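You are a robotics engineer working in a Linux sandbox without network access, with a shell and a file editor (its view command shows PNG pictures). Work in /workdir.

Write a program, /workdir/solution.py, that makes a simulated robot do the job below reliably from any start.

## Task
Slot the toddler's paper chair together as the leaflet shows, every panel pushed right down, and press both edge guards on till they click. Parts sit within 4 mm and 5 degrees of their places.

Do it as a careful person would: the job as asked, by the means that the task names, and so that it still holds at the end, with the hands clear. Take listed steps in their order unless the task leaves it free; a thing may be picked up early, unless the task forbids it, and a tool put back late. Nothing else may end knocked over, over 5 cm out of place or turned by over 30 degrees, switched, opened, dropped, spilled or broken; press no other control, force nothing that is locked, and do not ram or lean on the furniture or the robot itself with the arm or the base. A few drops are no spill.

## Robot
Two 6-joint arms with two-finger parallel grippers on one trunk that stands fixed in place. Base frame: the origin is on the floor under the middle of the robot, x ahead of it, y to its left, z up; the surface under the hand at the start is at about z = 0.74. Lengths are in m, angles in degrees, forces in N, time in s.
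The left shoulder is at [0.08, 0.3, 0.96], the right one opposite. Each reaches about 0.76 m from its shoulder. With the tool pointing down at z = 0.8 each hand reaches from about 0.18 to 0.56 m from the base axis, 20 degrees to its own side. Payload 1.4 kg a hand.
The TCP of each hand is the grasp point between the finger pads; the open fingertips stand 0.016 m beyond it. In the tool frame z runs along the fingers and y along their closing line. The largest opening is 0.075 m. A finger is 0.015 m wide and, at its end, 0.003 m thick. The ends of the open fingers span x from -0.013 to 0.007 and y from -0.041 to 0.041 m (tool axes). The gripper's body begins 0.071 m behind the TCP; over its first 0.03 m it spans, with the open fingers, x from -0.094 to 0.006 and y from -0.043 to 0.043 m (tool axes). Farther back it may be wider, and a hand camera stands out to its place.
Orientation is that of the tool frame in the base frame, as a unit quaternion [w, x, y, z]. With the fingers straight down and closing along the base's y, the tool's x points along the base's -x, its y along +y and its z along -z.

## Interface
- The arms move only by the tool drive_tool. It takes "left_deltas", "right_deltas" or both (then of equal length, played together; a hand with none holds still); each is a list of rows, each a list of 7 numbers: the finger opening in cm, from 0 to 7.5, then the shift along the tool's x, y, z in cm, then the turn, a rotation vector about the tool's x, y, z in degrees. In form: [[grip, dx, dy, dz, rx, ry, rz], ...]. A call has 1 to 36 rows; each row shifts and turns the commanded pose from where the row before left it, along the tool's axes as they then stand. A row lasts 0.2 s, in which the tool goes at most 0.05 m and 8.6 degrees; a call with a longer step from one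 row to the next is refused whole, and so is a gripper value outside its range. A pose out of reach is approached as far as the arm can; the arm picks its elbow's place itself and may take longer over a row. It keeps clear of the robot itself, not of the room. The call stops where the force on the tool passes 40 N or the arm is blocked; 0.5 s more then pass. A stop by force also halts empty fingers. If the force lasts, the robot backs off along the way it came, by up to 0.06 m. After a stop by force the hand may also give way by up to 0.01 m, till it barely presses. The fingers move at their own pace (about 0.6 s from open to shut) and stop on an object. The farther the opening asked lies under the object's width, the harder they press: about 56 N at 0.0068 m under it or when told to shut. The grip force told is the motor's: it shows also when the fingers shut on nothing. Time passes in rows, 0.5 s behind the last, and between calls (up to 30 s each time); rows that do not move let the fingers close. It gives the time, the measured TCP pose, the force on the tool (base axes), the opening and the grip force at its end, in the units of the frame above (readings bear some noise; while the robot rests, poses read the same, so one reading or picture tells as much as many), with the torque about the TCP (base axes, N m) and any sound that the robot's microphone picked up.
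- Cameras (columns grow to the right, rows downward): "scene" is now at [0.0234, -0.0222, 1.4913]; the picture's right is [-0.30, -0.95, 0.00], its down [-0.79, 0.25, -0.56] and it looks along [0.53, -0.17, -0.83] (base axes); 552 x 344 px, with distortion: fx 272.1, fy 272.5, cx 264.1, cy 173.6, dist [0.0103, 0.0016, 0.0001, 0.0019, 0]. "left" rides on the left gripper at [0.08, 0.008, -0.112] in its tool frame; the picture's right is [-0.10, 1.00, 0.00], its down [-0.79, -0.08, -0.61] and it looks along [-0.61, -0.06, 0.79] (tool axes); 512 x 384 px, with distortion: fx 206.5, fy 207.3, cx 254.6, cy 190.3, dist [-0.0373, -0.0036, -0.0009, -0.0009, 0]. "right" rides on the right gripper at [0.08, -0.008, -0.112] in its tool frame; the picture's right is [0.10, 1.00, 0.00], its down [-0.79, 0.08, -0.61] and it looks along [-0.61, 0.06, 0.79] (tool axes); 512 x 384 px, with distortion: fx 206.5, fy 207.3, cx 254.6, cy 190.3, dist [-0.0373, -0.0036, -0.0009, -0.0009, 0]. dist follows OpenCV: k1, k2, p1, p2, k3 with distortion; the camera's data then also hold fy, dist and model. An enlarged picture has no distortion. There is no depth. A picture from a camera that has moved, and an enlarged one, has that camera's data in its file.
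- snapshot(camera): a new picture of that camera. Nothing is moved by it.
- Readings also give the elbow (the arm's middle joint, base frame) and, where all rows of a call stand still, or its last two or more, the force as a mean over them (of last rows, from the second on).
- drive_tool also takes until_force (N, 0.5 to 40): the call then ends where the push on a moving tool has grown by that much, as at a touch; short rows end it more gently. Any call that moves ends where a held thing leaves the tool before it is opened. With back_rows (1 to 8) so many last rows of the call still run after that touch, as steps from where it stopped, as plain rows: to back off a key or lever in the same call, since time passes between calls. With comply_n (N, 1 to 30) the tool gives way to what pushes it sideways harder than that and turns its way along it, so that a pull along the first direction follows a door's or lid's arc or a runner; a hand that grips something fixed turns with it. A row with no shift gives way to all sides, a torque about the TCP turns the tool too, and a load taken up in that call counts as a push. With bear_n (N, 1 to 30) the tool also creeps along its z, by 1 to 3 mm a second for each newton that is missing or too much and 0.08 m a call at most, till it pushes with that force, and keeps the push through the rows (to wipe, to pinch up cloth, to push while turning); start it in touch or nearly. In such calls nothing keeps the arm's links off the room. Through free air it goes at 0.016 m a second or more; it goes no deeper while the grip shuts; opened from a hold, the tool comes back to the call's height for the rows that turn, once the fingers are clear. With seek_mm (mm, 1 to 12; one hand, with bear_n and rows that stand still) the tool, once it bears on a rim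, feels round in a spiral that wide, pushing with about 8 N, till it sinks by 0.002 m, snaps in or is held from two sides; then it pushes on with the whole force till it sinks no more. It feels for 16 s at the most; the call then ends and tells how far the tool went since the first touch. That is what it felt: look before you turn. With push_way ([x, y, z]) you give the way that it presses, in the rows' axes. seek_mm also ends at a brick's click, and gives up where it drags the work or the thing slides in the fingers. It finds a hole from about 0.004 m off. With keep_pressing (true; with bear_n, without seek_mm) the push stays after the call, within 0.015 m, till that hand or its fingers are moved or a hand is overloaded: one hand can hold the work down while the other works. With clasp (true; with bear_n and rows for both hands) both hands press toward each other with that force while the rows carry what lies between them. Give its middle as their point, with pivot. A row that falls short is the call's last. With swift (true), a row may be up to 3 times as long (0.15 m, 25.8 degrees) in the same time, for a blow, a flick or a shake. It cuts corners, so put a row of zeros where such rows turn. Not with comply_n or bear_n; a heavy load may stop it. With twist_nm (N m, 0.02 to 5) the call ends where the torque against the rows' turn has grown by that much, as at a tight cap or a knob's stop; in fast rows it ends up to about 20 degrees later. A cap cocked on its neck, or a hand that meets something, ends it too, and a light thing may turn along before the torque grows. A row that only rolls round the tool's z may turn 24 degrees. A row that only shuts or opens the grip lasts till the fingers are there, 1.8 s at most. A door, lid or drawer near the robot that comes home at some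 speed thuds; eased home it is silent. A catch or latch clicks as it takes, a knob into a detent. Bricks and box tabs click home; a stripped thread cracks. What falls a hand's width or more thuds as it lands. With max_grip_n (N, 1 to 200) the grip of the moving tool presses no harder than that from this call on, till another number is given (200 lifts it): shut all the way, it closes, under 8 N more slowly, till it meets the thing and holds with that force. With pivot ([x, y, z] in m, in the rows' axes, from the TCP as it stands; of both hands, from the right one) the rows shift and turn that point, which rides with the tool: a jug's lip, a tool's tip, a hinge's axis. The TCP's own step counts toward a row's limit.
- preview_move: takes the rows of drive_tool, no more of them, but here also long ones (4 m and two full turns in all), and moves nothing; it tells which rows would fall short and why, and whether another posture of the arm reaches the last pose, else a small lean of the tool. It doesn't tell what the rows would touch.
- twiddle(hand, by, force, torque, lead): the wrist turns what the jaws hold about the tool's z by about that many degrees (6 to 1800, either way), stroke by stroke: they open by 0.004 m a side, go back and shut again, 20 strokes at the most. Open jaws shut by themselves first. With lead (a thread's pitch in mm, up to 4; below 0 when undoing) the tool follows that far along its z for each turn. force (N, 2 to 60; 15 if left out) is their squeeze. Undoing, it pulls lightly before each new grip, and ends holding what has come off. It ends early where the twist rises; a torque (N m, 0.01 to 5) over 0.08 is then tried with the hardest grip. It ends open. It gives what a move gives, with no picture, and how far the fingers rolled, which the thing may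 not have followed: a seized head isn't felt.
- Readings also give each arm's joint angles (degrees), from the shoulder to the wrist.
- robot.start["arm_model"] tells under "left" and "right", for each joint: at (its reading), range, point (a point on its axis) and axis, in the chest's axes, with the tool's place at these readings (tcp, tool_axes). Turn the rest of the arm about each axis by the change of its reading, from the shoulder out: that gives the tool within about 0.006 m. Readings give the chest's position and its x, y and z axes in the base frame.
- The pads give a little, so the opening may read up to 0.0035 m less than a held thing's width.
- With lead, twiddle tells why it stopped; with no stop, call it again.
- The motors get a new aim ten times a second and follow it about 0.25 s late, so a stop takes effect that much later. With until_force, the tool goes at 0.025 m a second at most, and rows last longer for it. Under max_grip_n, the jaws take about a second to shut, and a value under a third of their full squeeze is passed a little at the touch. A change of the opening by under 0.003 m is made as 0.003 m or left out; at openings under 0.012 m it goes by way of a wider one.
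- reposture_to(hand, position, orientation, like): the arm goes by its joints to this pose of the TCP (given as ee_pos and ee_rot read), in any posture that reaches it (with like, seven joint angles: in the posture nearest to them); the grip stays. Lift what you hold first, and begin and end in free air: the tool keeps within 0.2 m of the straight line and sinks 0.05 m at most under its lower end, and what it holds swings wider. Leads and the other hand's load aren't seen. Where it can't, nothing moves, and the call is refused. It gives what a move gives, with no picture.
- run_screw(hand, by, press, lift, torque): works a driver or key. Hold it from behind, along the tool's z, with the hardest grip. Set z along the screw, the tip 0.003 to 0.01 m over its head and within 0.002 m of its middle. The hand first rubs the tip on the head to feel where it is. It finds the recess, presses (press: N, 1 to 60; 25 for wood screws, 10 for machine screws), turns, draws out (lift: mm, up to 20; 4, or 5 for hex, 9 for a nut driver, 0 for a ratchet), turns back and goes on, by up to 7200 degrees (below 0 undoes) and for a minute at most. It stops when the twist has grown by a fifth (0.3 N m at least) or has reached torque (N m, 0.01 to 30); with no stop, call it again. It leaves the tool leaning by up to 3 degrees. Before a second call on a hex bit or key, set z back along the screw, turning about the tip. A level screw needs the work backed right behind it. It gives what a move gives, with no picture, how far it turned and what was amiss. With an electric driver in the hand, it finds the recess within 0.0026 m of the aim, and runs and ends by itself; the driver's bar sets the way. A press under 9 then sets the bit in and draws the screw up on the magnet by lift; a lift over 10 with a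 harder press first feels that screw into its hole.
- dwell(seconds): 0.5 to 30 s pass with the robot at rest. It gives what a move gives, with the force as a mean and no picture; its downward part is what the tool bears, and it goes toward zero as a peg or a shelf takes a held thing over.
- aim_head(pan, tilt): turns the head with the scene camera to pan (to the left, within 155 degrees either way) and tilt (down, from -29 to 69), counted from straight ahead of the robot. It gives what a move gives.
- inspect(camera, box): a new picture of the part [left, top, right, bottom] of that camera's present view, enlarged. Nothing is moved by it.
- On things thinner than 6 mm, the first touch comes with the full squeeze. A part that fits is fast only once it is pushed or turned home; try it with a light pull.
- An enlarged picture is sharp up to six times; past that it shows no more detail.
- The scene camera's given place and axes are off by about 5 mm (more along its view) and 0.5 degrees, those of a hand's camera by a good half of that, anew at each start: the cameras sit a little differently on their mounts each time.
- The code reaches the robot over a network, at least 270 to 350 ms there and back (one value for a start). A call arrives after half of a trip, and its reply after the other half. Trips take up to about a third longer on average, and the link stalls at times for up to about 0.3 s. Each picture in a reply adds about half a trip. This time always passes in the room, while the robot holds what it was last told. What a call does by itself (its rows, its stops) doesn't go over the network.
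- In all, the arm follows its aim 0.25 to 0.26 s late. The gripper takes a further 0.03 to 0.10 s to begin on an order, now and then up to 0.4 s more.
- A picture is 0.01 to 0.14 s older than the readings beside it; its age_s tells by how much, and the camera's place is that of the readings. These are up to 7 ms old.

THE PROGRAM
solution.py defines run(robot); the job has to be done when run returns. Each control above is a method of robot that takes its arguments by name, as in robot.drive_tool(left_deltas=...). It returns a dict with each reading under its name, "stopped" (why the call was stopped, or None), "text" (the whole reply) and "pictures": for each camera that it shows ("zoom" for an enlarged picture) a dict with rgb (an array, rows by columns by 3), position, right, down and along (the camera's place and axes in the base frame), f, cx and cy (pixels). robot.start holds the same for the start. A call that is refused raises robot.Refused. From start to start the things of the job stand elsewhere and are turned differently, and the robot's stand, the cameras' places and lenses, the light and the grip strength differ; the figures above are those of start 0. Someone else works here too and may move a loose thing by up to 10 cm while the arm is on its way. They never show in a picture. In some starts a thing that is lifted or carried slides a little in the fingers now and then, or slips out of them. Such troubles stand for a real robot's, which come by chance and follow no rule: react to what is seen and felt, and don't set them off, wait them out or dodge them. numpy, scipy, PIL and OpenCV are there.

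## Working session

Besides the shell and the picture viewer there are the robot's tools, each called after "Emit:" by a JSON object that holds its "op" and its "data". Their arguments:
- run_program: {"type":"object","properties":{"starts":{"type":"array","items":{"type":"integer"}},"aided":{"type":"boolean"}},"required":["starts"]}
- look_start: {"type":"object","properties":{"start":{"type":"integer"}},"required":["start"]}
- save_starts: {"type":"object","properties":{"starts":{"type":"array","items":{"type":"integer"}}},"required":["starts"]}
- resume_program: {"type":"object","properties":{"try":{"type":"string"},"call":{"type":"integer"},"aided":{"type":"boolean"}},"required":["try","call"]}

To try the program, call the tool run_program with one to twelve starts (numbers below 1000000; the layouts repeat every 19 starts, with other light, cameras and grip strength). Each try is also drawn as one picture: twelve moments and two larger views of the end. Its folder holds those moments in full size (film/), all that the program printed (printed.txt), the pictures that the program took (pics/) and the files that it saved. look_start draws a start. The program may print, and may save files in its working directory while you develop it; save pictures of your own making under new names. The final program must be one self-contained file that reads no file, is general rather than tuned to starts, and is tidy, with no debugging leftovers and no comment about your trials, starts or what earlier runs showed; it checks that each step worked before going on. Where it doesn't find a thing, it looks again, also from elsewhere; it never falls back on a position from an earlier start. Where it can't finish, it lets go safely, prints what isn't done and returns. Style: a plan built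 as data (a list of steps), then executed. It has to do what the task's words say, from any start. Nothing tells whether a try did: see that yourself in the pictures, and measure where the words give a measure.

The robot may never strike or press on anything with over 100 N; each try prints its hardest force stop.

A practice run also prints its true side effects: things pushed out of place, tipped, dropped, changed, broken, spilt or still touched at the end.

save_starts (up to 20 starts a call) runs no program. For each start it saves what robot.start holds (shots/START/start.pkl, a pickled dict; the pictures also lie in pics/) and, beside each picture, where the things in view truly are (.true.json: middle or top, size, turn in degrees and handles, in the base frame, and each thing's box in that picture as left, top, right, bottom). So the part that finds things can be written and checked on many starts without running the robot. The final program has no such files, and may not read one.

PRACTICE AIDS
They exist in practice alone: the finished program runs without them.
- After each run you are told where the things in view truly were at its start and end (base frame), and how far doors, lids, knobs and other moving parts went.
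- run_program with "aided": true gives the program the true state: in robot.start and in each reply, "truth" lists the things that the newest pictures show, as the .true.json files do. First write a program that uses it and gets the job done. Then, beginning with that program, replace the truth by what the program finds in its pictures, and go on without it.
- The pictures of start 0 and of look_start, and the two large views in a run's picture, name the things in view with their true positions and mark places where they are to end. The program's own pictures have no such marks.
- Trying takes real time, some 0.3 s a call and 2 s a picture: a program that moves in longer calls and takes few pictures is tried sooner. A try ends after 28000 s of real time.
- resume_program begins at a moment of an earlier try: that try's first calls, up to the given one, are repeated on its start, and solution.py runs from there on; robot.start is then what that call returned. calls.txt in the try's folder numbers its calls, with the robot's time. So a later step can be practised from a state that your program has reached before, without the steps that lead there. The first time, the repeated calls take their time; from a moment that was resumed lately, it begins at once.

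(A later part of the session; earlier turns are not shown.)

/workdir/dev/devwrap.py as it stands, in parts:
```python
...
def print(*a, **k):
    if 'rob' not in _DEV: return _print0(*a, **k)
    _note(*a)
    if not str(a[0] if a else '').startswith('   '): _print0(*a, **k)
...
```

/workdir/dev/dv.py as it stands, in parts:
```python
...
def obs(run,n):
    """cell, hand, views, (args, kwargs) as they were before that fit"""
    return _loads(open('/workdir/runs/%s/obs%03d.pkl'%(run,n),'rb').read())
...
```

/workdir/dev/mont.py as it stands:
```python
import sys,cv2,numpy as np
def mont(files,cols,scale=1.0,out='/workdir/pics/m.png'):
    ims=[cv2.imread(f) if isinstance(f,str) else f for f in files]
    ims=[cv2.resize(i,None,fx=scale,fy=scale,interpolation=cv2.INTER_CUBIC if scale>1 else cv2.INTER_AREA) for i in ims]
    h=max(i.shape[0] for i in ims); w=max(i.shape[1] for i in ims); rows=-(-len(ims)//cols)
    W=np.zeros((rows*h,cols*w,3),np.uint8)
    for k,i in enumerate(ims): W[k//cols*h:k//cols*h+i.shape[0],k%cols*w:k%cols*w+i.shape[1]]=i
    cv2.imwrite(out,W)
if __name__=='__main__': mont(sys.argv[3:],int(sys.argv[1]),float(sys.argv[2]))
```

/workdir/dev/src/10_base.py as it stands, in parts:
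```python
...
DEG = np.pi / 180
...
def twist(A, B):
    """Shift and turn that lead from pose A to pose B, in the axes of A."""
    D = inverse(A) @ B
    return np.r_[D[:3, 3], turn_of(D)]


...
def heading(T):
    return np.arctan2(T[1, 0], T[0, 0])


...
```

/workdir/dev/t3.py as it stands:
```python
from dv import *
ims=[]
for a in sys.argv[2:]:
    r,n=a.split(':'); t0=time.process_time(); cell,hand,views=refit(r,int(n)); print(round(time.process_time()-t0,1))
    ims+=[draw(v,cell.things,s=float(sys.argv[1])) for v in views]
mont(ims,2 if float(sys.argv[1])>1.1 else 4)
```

View /workdir/pics/m.png

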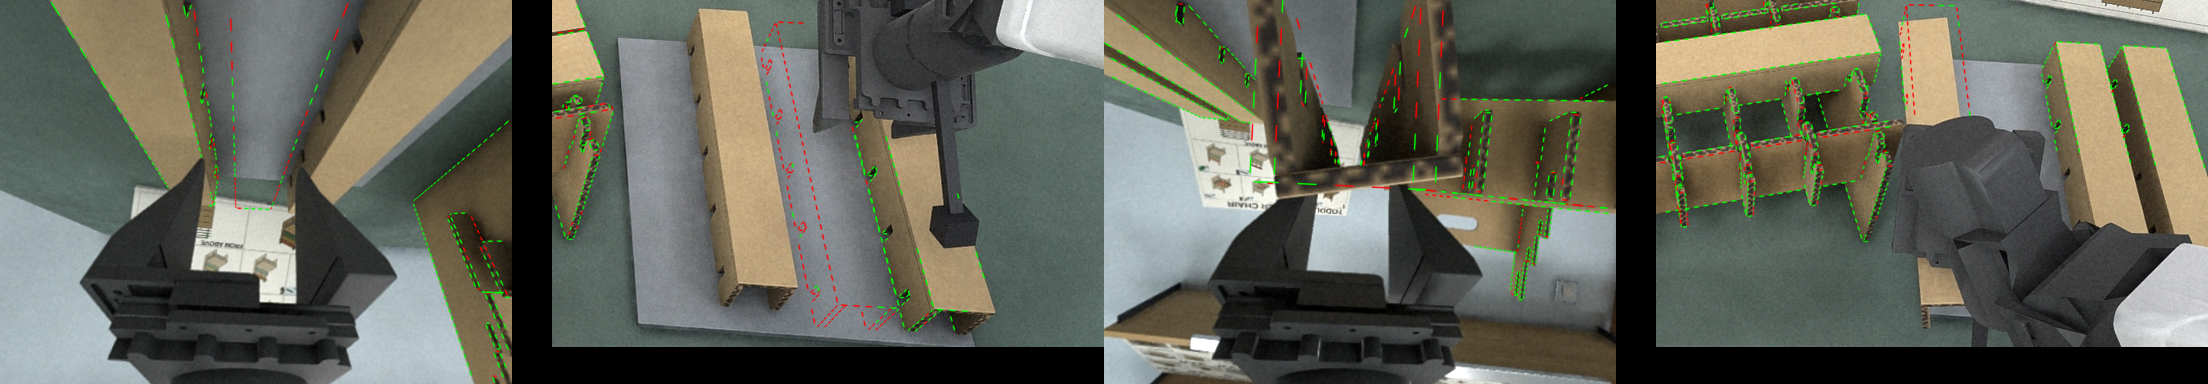

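```bash
cd /workdir/dev; cat > a.py <<'E'
from dv import *
run=sys.argv[1]; last=None
for f in sorted(glob.glob('/workdir/runs/%s/obs*.pkl'%run)):
    n=int(f[-7:-4]); c,*_=obs(run,n)
    if last is None or np.linalg.norm(twist(last,c.frame.T)[:3])>.003: print(n,c.frame.T[:2,3],round(heading(c.frame.T)/DEG,1),end=' | '); last=c.frame.T
E
python3 a.py 011_start25; echo; python3 a.py 011_start27; echo; cd ../runs;  grep -v '^call.*force on the tool changed' 011_start25/notes.txt | sed -n '/#### 5/,/#### 6/p;/#### 12/,$p' | sed 's/  */ /g; s/-0\.0 /0 /g; s/ 0\.0 / 0 /g' | cut -c1-150 | grep -v '^obs.*| hold |' | head -32; grep -h 'guard' 011_start24/notes.txt | head
```

```text
12 [0.484 0.021] 3.3 | 15 [0.479 0.022] 2.8 | 38 [0.493 0.02 ] 6.8 | 78 [0.498 0.015] 8.1 | 106 [0.507 0.012] 9.0 | 142 [0.511 0.011] 9.3 | 186 [0.513 0.009] 10.8 | 316 [0.516 0.01 ] 11.0 | 528 [0.52  0.014] 11.6 | 587 [0.528 0.016] 12.5 | 
12 [0.429 0.049] 4.1 | 346 [0.432 0.055] 4.5 | 
 #### 5 left rib
 grip 12 -25 20
obs 150 l hand 0.4 0.7 0.7 0 0 0 | hold -0.8 0 -0.4 0 0.2 -0.3 | all 0.82/565 0.81/270 part 0.57/60 0.90/105 | fr -0.7 -0.0
obs 153 l hand 2.3 -0.7 -0.7 0.1 0 0 | hold -0.2 -0.2 0 0 0.1 0 | all 0.68/1024 0.75/888 part 0.68/59 0.43/7 | fr 0.5 0 -
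obs 159 l hand -0.8 0.4 0.2 0.1 -0.1 -0.2 | hold 0 -0.2 0 0 0 0.0 | all 0.67/954 0.74/878 part 0.64/59 0.44/9 | fr 0 0 
 lowered True [ 1.9 -0.3 34.7 -1.1 -1.8 0.6] [-1.1, -0.2, -0.5]
obs 165 l hand -1.3 1.1 1.0 -0.1 0.1 -0.2 | hold 0.2 0.1 0 0.0 -0.1 0 | all 0.64/779 0.72/761 part 0.62/58 0.60/5 | fr 0.1 -0.6 
 lowered True [ 2.2 -1.5 -1.1 -1. -2.2 0.8] [-0.7, 0.6, 2.2]
== checkpoint 5 call 173 clock 265.5 08:15:26
 #### 6 channel
 #### 12 red slat
 edge grip 12.0 [ 0. -0.003 0.001] [ 0. 0.98 -0.17]
obs 449 l hand 0.2 -0.3 -0.6 -0.1 -0.1 0 | hold 0.3 0.2 0.9 0.1 -0.3 -0.2 | all 0.85/590 0.86/235 part 0.81/36 0.85/106 | fr -1.3 -0.4
obs 452 l hand 0.6 -1.0 0.1 -0.1 -0.1 0.3 | hold 0.2 0.1 0 -0.1 0.2 -0.1 | all 0.78/902 0.89/341 part 0.80/35 0.97/101 | fr 1.5 0.7 -
obs 472 r hand 0.4 0 -0.3 0 0 -0.1 | hold 0.3 2.2 0.2 0.2 -0.2 0 | all 0.84/271 0.86/491 part 0.85/34 0.85/82 | fr -0.2 0.1 
obs 475 r hand 1.2 -2.2 0.9 0.5 0.4 0.2 | hold -3.6 -1.2 -1.4 -0.1 -0.2 -0.2 | all 0.80/171 0.87/1130 part 1.00/36 0.75/64 | fr -0.3 0.2 
obs 482 r hand -0.1 -0.3 0.6 0.2 0.1 0 | hold -0.1 1.1 0.4 -0.2 -0.1 0.1 | all 0.77/163 0.85/1113 part 1.00/34 0.77/65 | fr 0 -0.1
 lowered False [ 0.3 -2.1 46.8 4.8 0.5 0.1] [-0.4, -0.2, 1.3]
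obs 487 r hand -0.6 0.2 -0.1 -0.1 -0.1 0 | hold 0.5 0.2 0.3 0.1 0.5 0.4 | all 0.81/154 0.86/995 part 1.00/35 0.83/63 | fr 0.1 -0.4 
 lowered False [ 0.7 0.2 43. 3.9 1.2 0.1] [1.0, 0.7, 1.9]
 lowered False [ 4.8 -0.7 41.2 3.9 2. -0.4] [2.1, 0.9, 1.6]
 lowered False [-0.9 0.2 42.8 3.8 1.2 -0.2] [1.8, 1.2, 0.4]
 lowered False [ 8. -0.1 40.1 3.8 2.1 -0. ] [-2.1, -0.6, 1.9]
 lowered False [-6. 0.1 46.9 4.3 0.3 -0.2] [0.4, 0.8, 2.3]
red slat: the red slat does not go into its slots
obs 528 r hand 0.7 2.0 -4.7 0 -1.1 -0.1 | hold -8.2 -7.2 5.9 -0.7 -1.2 0.3 | all 0.64/69 0.94/90 part 1.00/37 0.00/0 | fr 0 0.0 0
obs 531 r hand -1.4 -0.7 1.3 0.2 -0.1 0 | hold 5.8 6.7 -6.2 0.6 -0.3 0 | all 0.79/161 0.87/1139 part 0.95/40 0.68/66 | fr -0.3 0.4 
obs 538 r hand 0.5 -0.7 0.3 0.2 0.1 0.1 | hold 0.3 0 -0.4 -0.3 -0.4 0 | all 0.76/162 0.86/1109 part 0.95/40 0.63/65 | fr 0.2 -0.2 
 lowered False [-0. -1. 48.1 4.8 0.6 -0. ] [0.8, 1.0, 2.4]
obs 547 r hand 0.5 0.7 -0.9 -0.1 0 0 | hold 1.1 0.1 0.9 0.1 0.4 0.2 | all 0.88/153 0.83/996 part 0.97/38 0.79/63 | fr 0.1 -0.3 
 lowered False [ 0. -0.5 48.1 4.8 0.8 -0.2] [-2.2, -0.9, 2.9]
 lowered False [ 4.8 -1.4 44.4 4.5 1.4 0.2] [1.8, 0.5, 1.5]
   #### 13 guard
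   guard 0.59 [0.366 0.426 0.756] 180 [ 0. -1. -0.]
   guard 0.34 [0.375 0.378 0.755] 166 [-0.  1. -0.]
   guard 0.31 [0.374 0.379 0.757] 170 [-0.  0. -1.]
   guard 0.35 [0.374 0.378 0.757] 166 [ 0.  0. -1.]
   guard 0.31 [0.374 0.379 0.758] 170 [-0.  0. -1.]
guard: a guard is not found
   guard 0.59 [0.366 0.426 0.756] 179 [ 0. -1. -0.]
   guard 0.31 [0.374 0.378 0.757] 165 [ 0.  0. -1.]
   guard 0.29 [0.374 0.378 0.757] 168 [ 0.  0. -1.]
```

```bash
cd /workdir/dev; python3 t3.py 1.5 011_start25:482 011_start25:487
```

```text
011_start25 482 -0.1 -0.3 0.6 0.2 0.1 0.0 [array([  0.77, 163.  ]), array([   0.85, 1113.  ])]
0.7
011_start25 487 -0.6 0.2 -0.1 -0.1 -0.1 -0.0 [array([  0.81, 154.  ]), array([  0.86, 995.  ])]
0.6
```

View /workdir/pics/m.png

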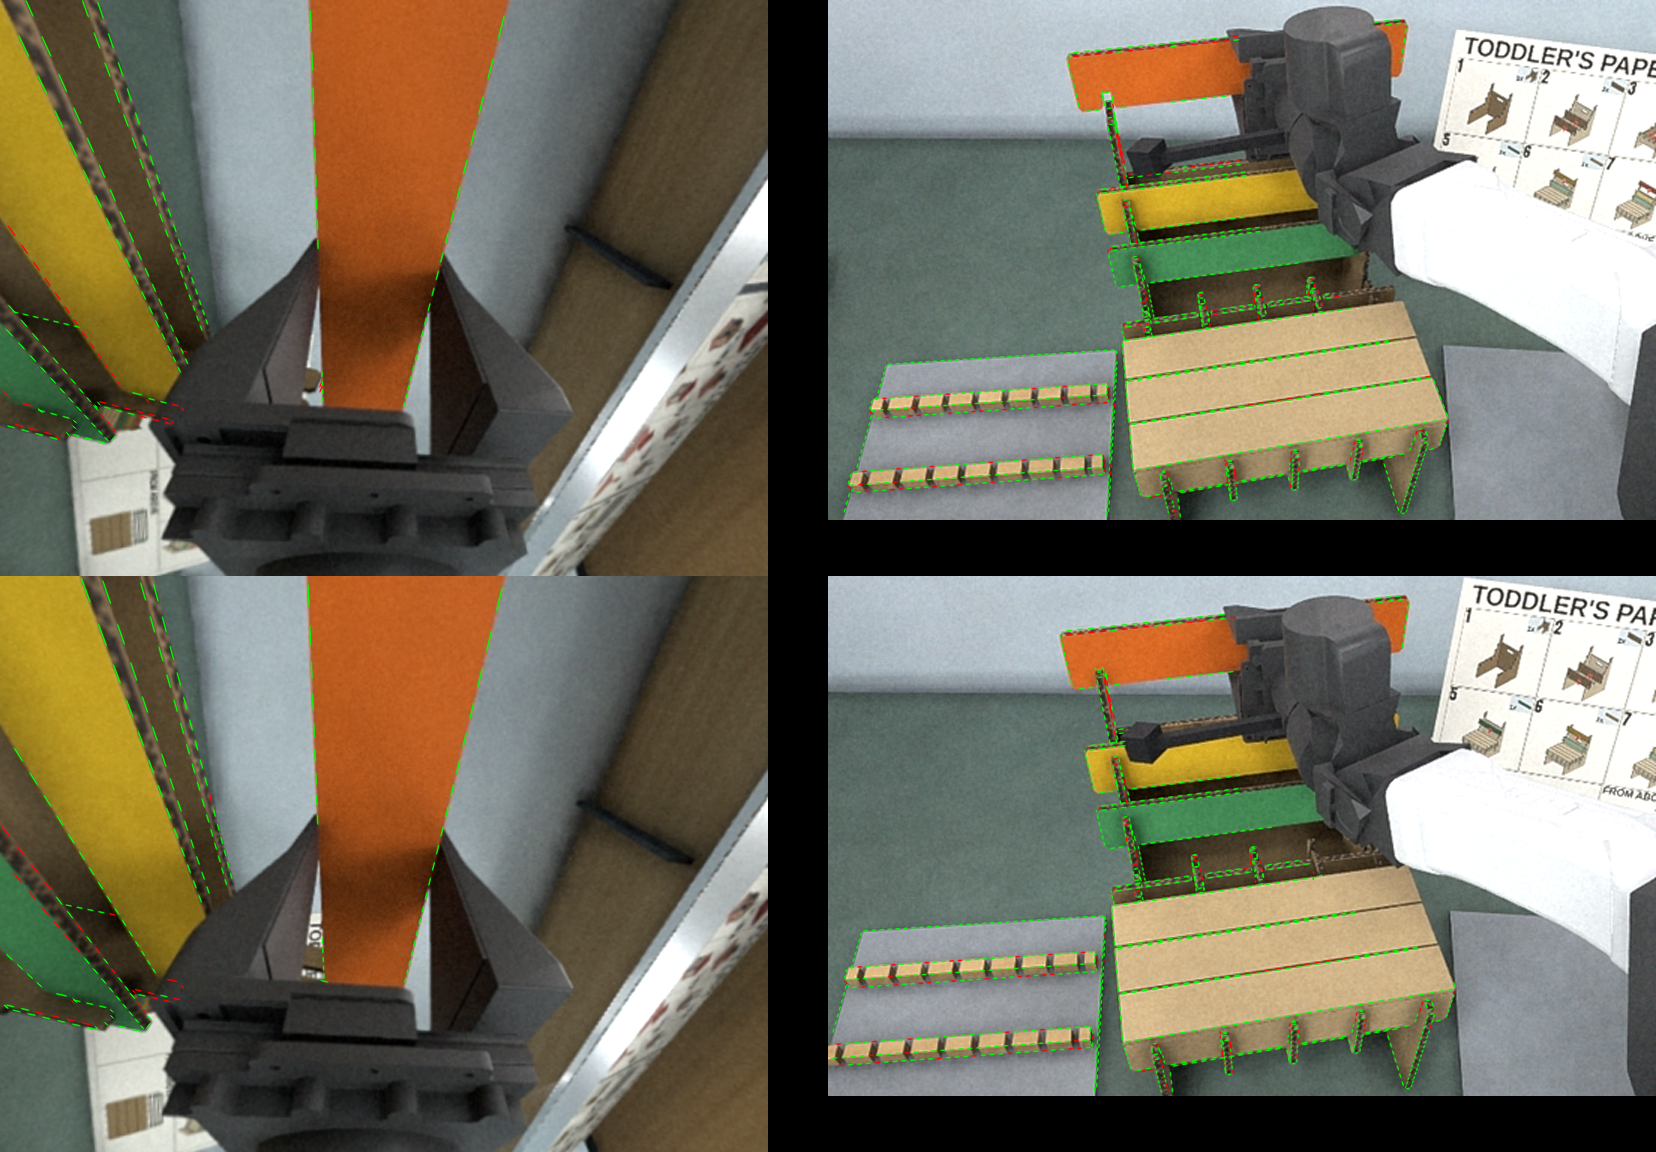

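```bash
cd /workdir; ls dev dev/src; wc -l dev/src/*.py
```

```text
dev:
a.py
build.py
calib.py
devwrap.py
dv.py
e2.py
e3.py
e4.py
e5.py
ed.py
geo.py
lib0.py
mock.py
mont.py
reach.py
rect.py
sim.py
src
t1.py
t2.py
t3.py
t4.py
t5.py
t6.py
t7.py
t8.py
x1.py
x2.py
x3.py

dev/src:
10_base.py
20_shapes.py
30_vision.py
40_arm.py
50_hand.py
60_cell.py
70_panels.py
75_slats.py
80_guards.py
85_frame.py
90_run.py
   71 dev/src/10_base.py
  126 dev/src/20_shapes.py
  314 dev/src/30_vision.py
  150 dev/src/40_arm.py
  247 dev/src/50_hand.py
  199 dev/src/60_cell.py
  203 dev/src/70_panels.py
  100 dev/src/75_slats.py
  178 dev/src/80_guards.py
   86 dev/src/85_frame.py
   43 dev/src/90_run.py
 1717 total
```

```bash
cd /workdir/dev; cat src/10_base.py src/20_shapes.py
```

```text
"""Slots the toddler's paper chair together and presses its two edge guards on.

Every part is found by fitting its outline to pictures of the head and hand cameras.
The same fit tells where a hand and what it holds truly are, and steers them.
"""
import collections
import itertools

import cv2
import numpy as np
from scipy.spatial.transform import Rotation

cv2.setNumThreads(1)

MM = 0.001
DEG = np.pi / 180
X, Y, Z = np.eye(3)


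# ---------------------------------------------------------------- poses

def pose(turn=None, at=None):
    """A 4 x 4 pose from a rotation (matrix or vector) and a position."""
    T = np.eye(4)
    if turn is not None:
        turn = np.asarray(turn, float)
        T[:3, :3] = turn if turn.ndim == 2 else cv2.Rodrigues(turn)[0]
    if at is not None:
        T[:3, 3] = at
    return T


def shift(at):
    return pose(None, at)


def inverse(T):
    return pose(T[:3, :3].T, -T[:3, :3].T @ T[:3, 3])


def apply(T, points):
    return np.asarray(points) @ T[:3, :3].T + T[:3, 3]


def turn_of(T):
    return Rotation.from_matrix(T[:3, :3]).as_rotvec()


def twist(A, B):
    """Shift and turn that lead from pose A to pose B, in the axes of A."""
    D = inverse(A) @ B
    return np.r_[D[:3, 3], turn_of(D)]


def moved(T, step):
    return T @ pose(step[3:], step[:3])


def heading(T):
    return np.arctan2(T[1, 0], T[0, 0])


def unit(v):
    return v / np.maximum(np.linalg.norm(v, axis=-1, keepdims=True), 1e-12)


def spread(shift_mm, turn_deg):
    """Standard deviations of a pose, each given once or per axis."""
    return np.r_[np.broadcast_to(shift_mm, 3) * MM, np.broadcast_to(turn_deg, 3) * DEG]


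# ---------------------------------------------------------------- shapes (given in mm)

class Shape:
    """Solid boxes, and short pieces of the edges that a camera may see."""

    def __init__(self, boxes, edges=(), piece=9.0):
        self.boxes = np.array(boxes, float).reshape(-1, 3, 2).transpose(0, 2, 1) * MM
        self.hull = np.array([self.boxes[:, 0].min(0), self.boxes[:, 1].max(0)])
        self.corners = np.array(list(itertools.product(*self.hull.T)))
        random, sizes = np.random.default_rng(0), self.boxes[:, 1] - self.boxes[:, 0]
        which = random.choice(len(sizes), 48, p=sizes.prod(1) / sizes.prod(1).sum())
        self.inside = self.boxes[which, 0] + sizes[which] * random.uniform(0.1, 0.9, (48, 3))
        lines = [np.linspace(a, b, int((b - a) / 0.018) + 2) for a, b in self.hull.T + [2 * MM, -2 * MM]]
        self.balls = np.array([(*p, 2 * MM) for p in itertools.product(*lines)
                               if any(v in (line[0], line[-1]) for v, line in zip(p, lines))])
        pieces = []
        for a, b, face1, face2 in edges:
            count = max(1, round(np.linalg.norm(b - a) / piece))
            pieces += [(a + (b - a) * (k + 0.5) / count, 0.42 * (b - a) / count, face1, face2) for k in range(count)]
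        pieces = np.array(pieces, float).reshape(-1, 4, 3)
        self.middle, self.half, self.faces = pieces[:, 0] * MM, pieces[:, 1] * MM, pieces[:, 2:]


def slotted(x0, x1, z, slots=()):
    """The corners of a level rim; each slot is (middle, width, height of its end)."""
    rim = [(x0, z)]
    for x, width, end in slots:
        rim += [(x - width / 2, z), (x - width / 2, end), (x + width / 2, end), (x + width / 2, z)]
    return rim + [(x1, z)]


def board(top, bottom, middle=0.0, axes=(X, Y, Z), thick=6.0, chamfer=3.0, rims=None):
    """Boxes and edges of a board cut along two rims; rims limits its edges to a range of heights."""
    along, across, up = axes
    boxes, edges, outline = [], [], []
    cuts = sorted({x for x, _ in top + bottom})
    for a, b in zip(cuts, cuts[1:]):
        low, high = ([z for x, z in rim if x <= a][-1] for rim in (bottom, top))
        ends = [along * a + across * (middle - thick / 2) + up * low, along * b + across * (middle + thick / 2) + up * high]
        boxes.append(np.sort(ends, axis=0).T)
    corners = np.array(top + bottom[::-1], float)
    for before, corner, after in zip(np.roll(corners, 1, 0), corners, np.roll(corners, -1, 0)):
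        into, out = unit(corner - before), unit(after - corner)
        convex = into[0] * out[1] < into[1] * out[0]
        outline += [corner - chamfer * into, corner + chamfer * out] if convex and chamfer else [corner]
    points = np.array(outline) @ [along, up] + across * middle
    ways = unit(np.roll(outline, -1, 0) - outline)
    normals = np.c_[-ways[:, 1], ways[:, 0]] @ [along, up]
    side = across * thick / 2
    for k, (a, b) in enumerate(zip(points, np.roll(points, -1, 0))):
        if rims and max(a @ up, b @ up) > rims:
            continue
        edges.append((a - side, a + side, normals[k - 1], normals[k]))
        if np.linalg.norm(b - a) > 4.5:
            edges += [(a + s * side, b + s * side, normals[k], s * across) for s in (-1, 1)]
    return boxes, edges


def block(x, y, z):
    return board(slotted(*x, z[1]), slotted(*x, z[0]), sum(y) / 2, thick=y[1] - y[0], chamfer=0)


def joined(*pieces, **options):
    return Shape([b for boxes, _ in pieces for b in boxes], [e for _, edges in pieces for e in edges], **options)


SEAT = 154.0
SIDE_Y = 120.0
BAR_X = (-108.5, 41.5)
RIB_Y = (-60.0, 0.0, 60.0)
CHANNEL_X = (-108.5, -58.5, -8.5, 41.5)
SLAT_X = (83.5, 105.5, 127.5)
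SLAT_FOOT = (186.0, 240.0, 294.0)
POST_TOP = 344.0
PLATE = 9.0


def frame_shape():
    notch = SEAT - 25
    top = slotted(-148.5, 69.5, SEAT, [(-129.5, 8, notch), (BAR_X[0], 8, SEAT - 45), (-83.5, 16, notch),
                                       (-33.5, 16, notch), (16.5, 16, notch), (BAR_X[1], 8, SEAT - 45),
                                       (62.5, 8, notch)])
    for x0, x1, z, x, foot in zip((69.5, 92.5, 114.5), (92.5, 114.5, 148.5), (214, 268, POST_TOP), SLAT_X, SLAT_FOOT):
        top += slotted(x0, x1, z, [(x, 8, foot)])
    sides = [board(top, slotted(-148.5, 148.5, 0), y) for y in (-SIDE_Y, SIDE_Y)]
    back = board(slotted(-117, 117, BACK_TOP), slotted(-117, 117, 0), BACK_X, (Y, X, Z), chamfer=0)
    return joined(*sides, back)


def channel_shape():
    foot = slotted(-146, 146, -26.5, [(x, 8, -4.5) for x in range(-120, 121, 60)])
    legs = [board(slotted(-146, 146, 26.5), foot, y, rims=20) for y in (-21, 21)]
    top = block((-146, 146), (-24, 24), (20.5, 26.5))
    upper = [e for e in top[1] if min(e[0][2], e[1][2]) > 26]
    ends = [(np.array([x, y, -23.5]), np.array([x, y, 26.5]), np.sign(x) * X, np.sign(abs(y) - 21) * np.sign(y) * Y)
            for x in (-146, 146) for y in (-24, -18, 18, 24)]
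    return joined(*legs, (top[0], upper + ends))


def guard_shape():
    return joined(board(slotted(-6.5, 6.5, 8.5), slotted(-6.5, 6.5, -8.5, [(0, 7, 5.5)]), 0, (Y, X, Z), 36, 0), piece=4.0)


BACK_X, BACK_TOP = 143.5, 260.0
FRAME = frame_shape()
BAR = joined(board(slotted(-146, 146, 45, [(x, 8, 10) for x in RIB_Y]),
                   slotted(-146, 146, -45, [(x, 8, 0) for x in (-SIDE_Y, SIDE_Y)])))
RIB = joined(board(slotted(-108, 108, 35, [(-96, 8, 10), (-50, 16, 10), (0, 16, 10), (50, 16, 10), (96, 8, 10)]),
                   slotted(-108, 108, -35, [(x, 8, 0) for x in (-75, 75)])))
SLAT = joined(board(slotted(-146, 146, 26), slotted(-146, 146, -26, [(x, 8, -10) for x in (-SIDE_Y, SIDE_Y)])))
CHANNEL = channel_shape()
GUARD = guard_shape()
STAND = joined(block((-155, 155), (-140, 140), (0, PLATE)),
               *(block((x - 8, x + 8), (-135, 135), (PLATE, 25)) for x in (-12, 84)))


class Body:
    """A thing at a pose; on is the body that it is slotted into, or the hand that holds it."""

    def __init__(self, name, shape, T, colour="brown", on=None):
        self.name, self.shape, self.T, self.colour, self.on = name, shape, T, colour, on

    def corners(self):
        return apply(self.T, self.shape.corners)
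```

```bash
cd /workdir/dev; cat src/30_vision.py
```

```text
# ---------------------------------------------------------------- fitting outlines to pictures

DIRECTIONS = 12
COLOURS = {  # log red / green, log green / blue, and how far each may be off
    "brown": (0.17, 0.28, 0.11, 0.14), "red": (0.58, 0.62, 0.22, 0.3), "yellow": (0.2, 1.0, 0.18, 0.35),
    "green": (-0.5, 0.37, 0.2, 0.2), "grey": (0.0, -0.03, 0.07, 0.1), "table": (-0.12, 0.07, 0.08, 0.1)}


def camera_pose(picture):
    axes = np.array([picture["right"], picture["down"], picture["along"]]).T
    return pose(Rotation.from_matrix(axes).as_matrix(), picture["position"])


class View:
    """An undistorted picture, its camera's pose and the bodies that may hide something in it."""

    def __init__(self, picture, T, covers=()):
        self.T, self.covers = T, list(covers)
        self.f, self.centre = picture["f"], np.array([picture["cx"], picture["cy"]])
        self.rgb = picture["rgb"]
        if "dist" in picture:
            lens = np.array([[self.f, 0, picture["cx"]], [0, picture["fy"], picture["cy"]], [0, 0, 1]])
            even = lens.copy()
            even[1, 1] = self.f
            self.rgb = cv2.undistort(self.rgb, lens, np.array(picture["dist"]), None, even)
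        self.size = np.array(self.rgb.shape[1::-1])
        self.tones = cv2.GaussianBlur(np.log(self.rgb.astype(np.float32) + 12), (0, 0), 0.8)
        self.maps = {}

    def project(self, points):
        local = (points - self.T[:3, 3]) @ self.T[:3, :3]
        return self.f * local[..., :2] / np.maximum(local[..., 2:], 0.01) + self.centre

    def on_level(self, pixels, z):
        rays = np.c_[(np.reshape(pixels, (-1, 2)) - self.centre) / self.f, np.ones(np.size(pixels) // 2)] @ self.T[:3, :3].T
        return self.T[:3, 3] + rays * (z - self.T[2, 3]) / rays[:, 2:]

    def box_round(self, points, most):
        """The part of the picture that shows these points, enlarged at most so many times."""
        pixels = self.project(points)
        half = self.size / 2 * np.clip(((np.ptp(pixels, axis=0) + 12) / self.size).max(), 1 / most, 1)
        middle = ((pixels.max(0) + pixels.min(0)) / 2).clip(half, self.size - half)
        return np.r_[middle - half, middle + half].astype(int).tolist()

    def holds(self, pixels, margin=3):
        return ((pixels > margin) & (pixels < self.size - 1 - margin)).all(-1)

    def colour_map(self, colour):
        if colour not in self.maps:
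            warm, pale, warm_off, pale_off = COLOURS[colour]
            r, g, b = cv2.split(self.tones)
            self.maps[colour] = np.exp(-0.5 * (((r - g - warm) / warm_off) ** 2 + ((g - b - pale) / pale_off) ** 2) ** 2)
        return self.maps[colour]

    def at(self, layer, points):
        pixels = np.clip(self.project(points) + 0.5, 0, self.size - 1).astype(int)
        return layer[pixels[..., 1], pixels[..., 0]]

    def colour_at(self, colour, points):
        return self.at(self.colour_map(colour), points)

    def edge_maps(self, blur):
        """For each direction, how strongly the picture shows an edge that runs that way."""
        if 0 not in self.maps:
            gx, gy = (cv2.Sobel(self.tones, cv2.CV_32F, *d, scale=1 / 8) for d in ((1, 0), (0, 1)))
            layers = []
            for angle in np.arange(DIRECTIONS) * np.pi / DIRECTIONS:
                c, s = np.cos(angle), np.sin(angle)
                line = cv2.warpAffine(np.outer(np.arange(9) == 4, np.ones(9)).astype(np.float32),
                                      cv2.getRotationMatrix2D((4, 4), -angle / DEG, 1), (9, 9))
                step = cv2.filter2D(cv2.addWeighted(gy, c, gx, -s, 0), -1, line / line.sum())
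                step = np.sqrt(cv2.transform(step * step, np.ones((1, 3))))
                layers.append(step * step / (step * step + 0.04 ** 2))
            layers = np.array(layers)
            self.maps[0] = layers - 0.7 * layers.mean(0)
        if blur not in self.maps:
            self.maps[blur] = np.array([np.pad(cv2.GaussianBlur(m, (0, 0), blur)[1:-1, 1:-1], 1) for m in self.maps[0]])
        return self.maps[blur]

    def profiles(self, pixels, halves, reach):
        """Edge strength across each piece of edge, in half pixels from -reach to reach."""
        normals = unit(halves) @ [[0, 1], [-1, 0]]
        steps = np.arange(-reach - 1.5, reach + 1.6, 0.5)
        grid = (pixels[:, None, None] + normals[:, None, None] * steps[:, None, None]
                + halves[:, None, None] * np.linspace(-1, 1, 7)[:, None])
        grid = grid.reshape(len(pixels), -1, 2).astype(np.float32)
        strips = cv2.remap(self.tones, grid, None, cv2.INTER_LINEAR, borderMode=cv2.BORDER_REPLICATE)
        strips = strips.reshape(len(pixels), len(steps), 7, 3)
        tone = np.concatenate([strips.mean(2), 1.5 * strips[..., 0].std(2)[..., None]], axis=2)
        return normals, np.linalg.norm(tone[:, 4:] - tone[:, :-4], axis=2) / 2


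class Freedom:
    """Bodies and cameras that may have moved together, about a pivot pose, by about sigma."""

    def __init__(self, members, pivot, sigma):
        self.members, self.pivot, self.sigma = list(members), pose(turn_of(pivot), pivot[:3, 3]), sigma
        self.gone, self.home = np.zeros(6), self.pivot

    def move_to(self, pivot):
        self.move(twist(self.pivot, pivot))
        self.gone = twist(self.home, self.pivot)

    def move(self, step):
        motion = moved(self.pivot, step) @ inverse(self.pivot)
        for member in self.members:
            member.T = motion @ member.T
        self.pivot = moved(self.pivot, step)
        self.gone += step

    def sign(self, body, view):
        return (body in self.members) - (view in self.members)


def hidden(points, eye, bodies):
    """Which points have a box of one of the bodies between them and the eye."""
    result = np.zeros(len(points), bool)

    def crosses(start, ray, length, boxes):
        near, far = np.full((len(start), len(boxes)), 4 * MM), length[:, None]
        for k in range(3):
            a, b = ((boxes[:, end, k] - start[:, k, None]) / ray[:, k, None] for end in (0, 1))
            near, far = np.maximum(near, np.minimum(a, b)), np.minimum(far, np.maximum(a, b))
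        return (near < far).any(1)

    for body in bodies:
        local = inverse(body.T)
        start = apply(local, points)
        ray = apply(local, eye) - start
        length = np.linalg.norm(ray, axis=1)
        ray = ray / length[:, None] + 1e-9
        near = np.flatnonzero(~result & crosses(start, ray, length, body.shape.hull[None]))
        result[near] = crosses(start[near], ray[near], length[near], body.shape.boxes + [[0.2 * MM], [-0.2 * MM]])
    return result


def seen_edges(view, body, bodies, margin=3):
    """Indices of the body's pieces of edge that the view should show."""
    shape, eye = body.shape, view.T[:3, 3]
    points = apply(body.T, shape.middle)
    pixels = view.project(points)
    toward = unit(apply(inverse(body.T), eye) - shape.middle)
    facing = (shape.faces * toward[:, None]).sum(2).max(1) > 0.02
    ahead = (points - eye) @ view.T[:3, 2] > 0.03
    long = np.linalg.norm(view.project(apply(body.T, shape.middle + shape.half)) - pixels, axis=1) > 0.7
    index = np.flatnonzero(facing & ahead & long & view.holds(pixels, margin))
    return index[~hidden(points[index], eye, list(bodies) + view.covers)]


def edge_score(view, points, angles, blur):
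    """Mean edge strength under candidate sets of points (candidates, points, 3)."""
    pixels = np.clip(view.project(points) + 0.5, 0, view.size - 1).astype(int)
    layer = np.round(angles * DIRECTIONS / np.pi).astype(int) % DIRECTIONS
    return view.edge_maps(blur)[layer, pixels[..., 1], pixels[..., 0]].mean(-1)


def search(freedom, views, bodies, others=(), tries=1500):
    """Moves one freedom to where its edges best meet those of the pictures, within about 3 sigma."""
    random = np.random.default_rng(0)
    groups = []
    for view in views:
        parts = [(freedom.sign(b, view), b, seen_edges(view, b, [*bodies, *others]))
                 for b in bodies if freedom.sign(b, view)]
        if sum(len(index) for *_, index in parts) < 12:
            continue
        points = np.vstack([apply(b.T, b.shape.middle[index]) for _, b, index in parts])
        tips = np.vstack([apply(b.T, (b.shape.middle + b.shape.half)[index]) for _, b, index in parts])
        way = view.project(tips) - view.project(points)
        angles = np.arctan2(way[:, 1], way[:, 0]) % np.pi
        alike = np.cos(2 * (angles[:, None] - angles[None, ::4])) > 0.8
        rarity = 1 / np.sqrt(1 + alike.sum(1))
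        pick = random.choice(len(points), min(220, len(points)), replace=False, p=rarity / rarity.sum())
        groups.append((view, parts[0][0], apply(inverse(freedom.pivot), points[pick]), angles[pick]))
    if not groups:
        return

    def score(steps, blur):
        turns = Rotation.from_rotvec(steps[:, 3:]).as_matrix()
        total = -0.004 * (((steps + freedom.gone) / freedom.sigma) ** 2).sum(1)
        for view, sign, points, angles in groups:
            if sign > 0:
                points = points @ turns.transpose(0, 2, 1) + steps[:, None, :3]
            else:
                points = (points - steps[:, None, :3]) @ turns
            total += edge_score(view, apply(freedom.pivot, points), angles, blur) * min(1, len(angles) / 120)
        return total

    steps = random.normal(size=(tries, 6)) * freedom.sigma - freedom.gone
    steps[0] = 0
    for blur, keep, scatter in ((4, 60, 0.4), (4, 40, 0.25), (2, 25, 0.15), (2, 15, 0.08), (1, 8, 0.04)):
        best = steps[np.argsort(-score(steps, blur))[:keep]]
        children = best[random.integers(keep, size=tries // 3)]
        mixed = (best[random.integers(keep, size=len(children))] - best[random.integers(keep, size=len(children))])
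        steps = np.vstack([best, children + random.normal(size=children.shape) * freedom.sigma * scatter * 0.5
                           + mixed * random.random((len(children), 1)) * 0.6])
    freedom.move(steps[score(steps, 1).argmax()])


def refine(freedoms, views, bodies, others=(), reaches=(5, 4, 3, 2, 2, 2)):
    """Least squares on the nearest edges. Returns the freedoms' covariances."""
    sigma = np.concatenate([f.sigma for f in freedoms])
    everything = [*bodies, *others]
    for k, reach in enumerate(reaches):
        if k in (0, 3):
            seen = [(view, body, seen_edges(view, body, everything)) for view in views for body in bodies
                    if any(f.sign(body, view) for f in freedoms)]
        normal = np.diag(sigma ** -2.0)
        right = -np.concatenate([f.gone for f in freedoms]) / sigma ** 2
        for view, body, index in seen:
            if not len(index):
                continue
            points, normals, offsets, weights = edge_offsets(view, body, index, reach)
            local = (points - view.T[:3, 3]) @ view.T[:3, :3]
            slope = np.c_[normals, -(normals * local[:, :2]).sum(1) / local[:, 2]] * view.f / local[:, 2:]
            slope = slope @ view.T[:3, :3].T
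            rows = np.hstack([f.sign(body, view) * np.hstack([slope @ f.pivot[:3, :3], np.cross(
                points - f.pivot[:3, 3], slope) @ f.pivot[:3, :3]]) for f in freedoms])
            weights = weights / (1 + (offsets / (0.35 * reach)) ** 2) / 1.2 ** 2
            normal += rows.T @ (rows * weights[:, None])
            right += rows.T @ (offsets * weights)
        step = np.linalg.solve(normal, right)
        for k, freedom in enumerate(freedoms):
            freedom.move(step[6 * k:6 * k + 6])
    return np.sqrt(np.diag(np.linalg.inv(normal))).reshape(-1, 6)


def edge_offsets(view, body, index, reach):
    """For pieces of edge: where they are, their normals in the picture, how far off the picture's edge is, its weight."""
    points = apply(body.T, body.shape.middle[index])
    pixels = view.project(points)
    halves = view.project(apply(body.T, (body.shape.middle + body.shape.half)[index])) - pixels
    normals, strength = view.profiles(pixels, halves, reach)
    before, here, after = strength[:, :-2], strength[:, 1:-1], strength[:, 2:]
    steps = np.arange(-reach, reach + 0.1, 0.5)
    clear = here ** 2 / (here ** 2 + 0.04 ** 2) * ((here > before) & (here >= after) & (here > 0.015))
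    rows, best = np.arange(len(index)), (clear * np.sqrt(here) * np.exp(-(steps / reach) ** 2)).argmax(1)
    before, here, after = before[rows, best], here[rows, best], after[rows, best]
    offsets = steps[best] + 0.25 * (after - before) / np.maximum(2 * here - before - after, 1e-6) * (clear[rows, best] > 0)
    return points, normals, offsets, clear[rows, best]


def agreement(views, bodies, others):
    """The share of the bodies' visible edges that the pictures show in their place, and their number."""
    hits = []
    for view, body in itertools.product(views, bodies):
        index = seen_edges(view, body, [body, *(b for b in others if b is not body)])
        if len(index):
            _, _, offsets, weights = edge_offsets(view, body, index, 3)
            hits += list((abs(offsets) < 1.1) & (weights > 0.25))
    return (np.mean(hits) if hits else 0.0), len(hits)


def match(freedom, views, bodies, others, widths, enough):
    """Fits one freedom, searching ever more widely till enough of the edges agree. Returns their share.

    A wider search has to do clearly better to be believed.
    """
    best, sigma = None, freedom.sigma
    for width in widths:
        freedom.move_to(freedom.home)
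        freedom.sigma = sigma * width
        if width >= 1:
            search(freedom, views, bodies, others, int(1500 * width))
        refine([freedom], views, bodies, others, (3, 2, 2))
        share, count = agreement(views, bodies, [*bodies, *others])
        if best is None or share > best[0] + 0.05 + 3 / max(count, 1):
            best = share, freedom.pivot, freedom.sigma
        if best[0] >= enough:
            break
    freedom.move_to(best[1])
    freedom.sigma = best[2]
    return best[0]


def sweep(view, bodies, xs, ys, yaws, others=(), count=4, plain=None):
    """The best distinct poses of the first body, with the rest riding on it, among upright ones on a grid.

    plain gives points on it that should all look equally bright.
    """
    home = [b.T for b in bodies]
    rides = [inverse(home[0]) @ T for T in home]
    places = np.array(list(itertools.product(xs, ys, [home[0][2, 3]])))
    middle = places.mean(0)
    random, scores = np.random.default_rng(0), []
    for yaw in yaws:
        for body, ride in zip(bodies, rides):
            body.T = pose(Z * yaw, middle) @ ride
        seen = [(b, seen_edges(view, b, bodies, margin=-1000)) for b in bodies]
        points = np.vstack([apply(b.T, b.shape.middle[index]) for b, index in seen])
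        way = view.project(np.vstack([apply(b.T, (b.shape.middle + b.shape.half)[index]) for b, index in seen]))
        way -= view.project(points)
        pick = random.permutation(len(points))[:160]
        offsets = (places - middle)[:, None]
        colour = np.mean([view.colour_at(b.colour, apply(b.T, b.shape.inside[:max(8, 48 // len(bodies))]) + offsets).mean(1)
                          for b in bodies], axis=0)
        score, likely = 0.3 * colour, colour > 0.5 * colour.max()
        score[likely] += edge_score(view, points[pick] + offsets[likely], np.arctan2(*way[pick].T[::-1]), 2)
        if plain is not None:
            score[likely] -= view.at(view.tones[..., 1], apply(bodies[0].T, plain) + offsets[likely]).std(1)
        scores.append(score)
    for body, T in zip(bodies, home):
        body.T = T
    found = []
    for k in np.argsort(-np.ravel(scores))[:4000]:
        T = pose(Z * yaws[k // len(places)], places[k % len(places)])
        inside = apply(T, bodies[0].shape.inside)[None]
        distinct = all((abs(twist(T, other)[[0, 1, 5]]) > [0.06, 0.018, 0.15]).any() for other in found)
        if distinct and clearance(inside, np.zeros(inside.shape[1]), others)[0] > 0:
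            found.append(T)
            if len(found) == count:
                break
    return found
```

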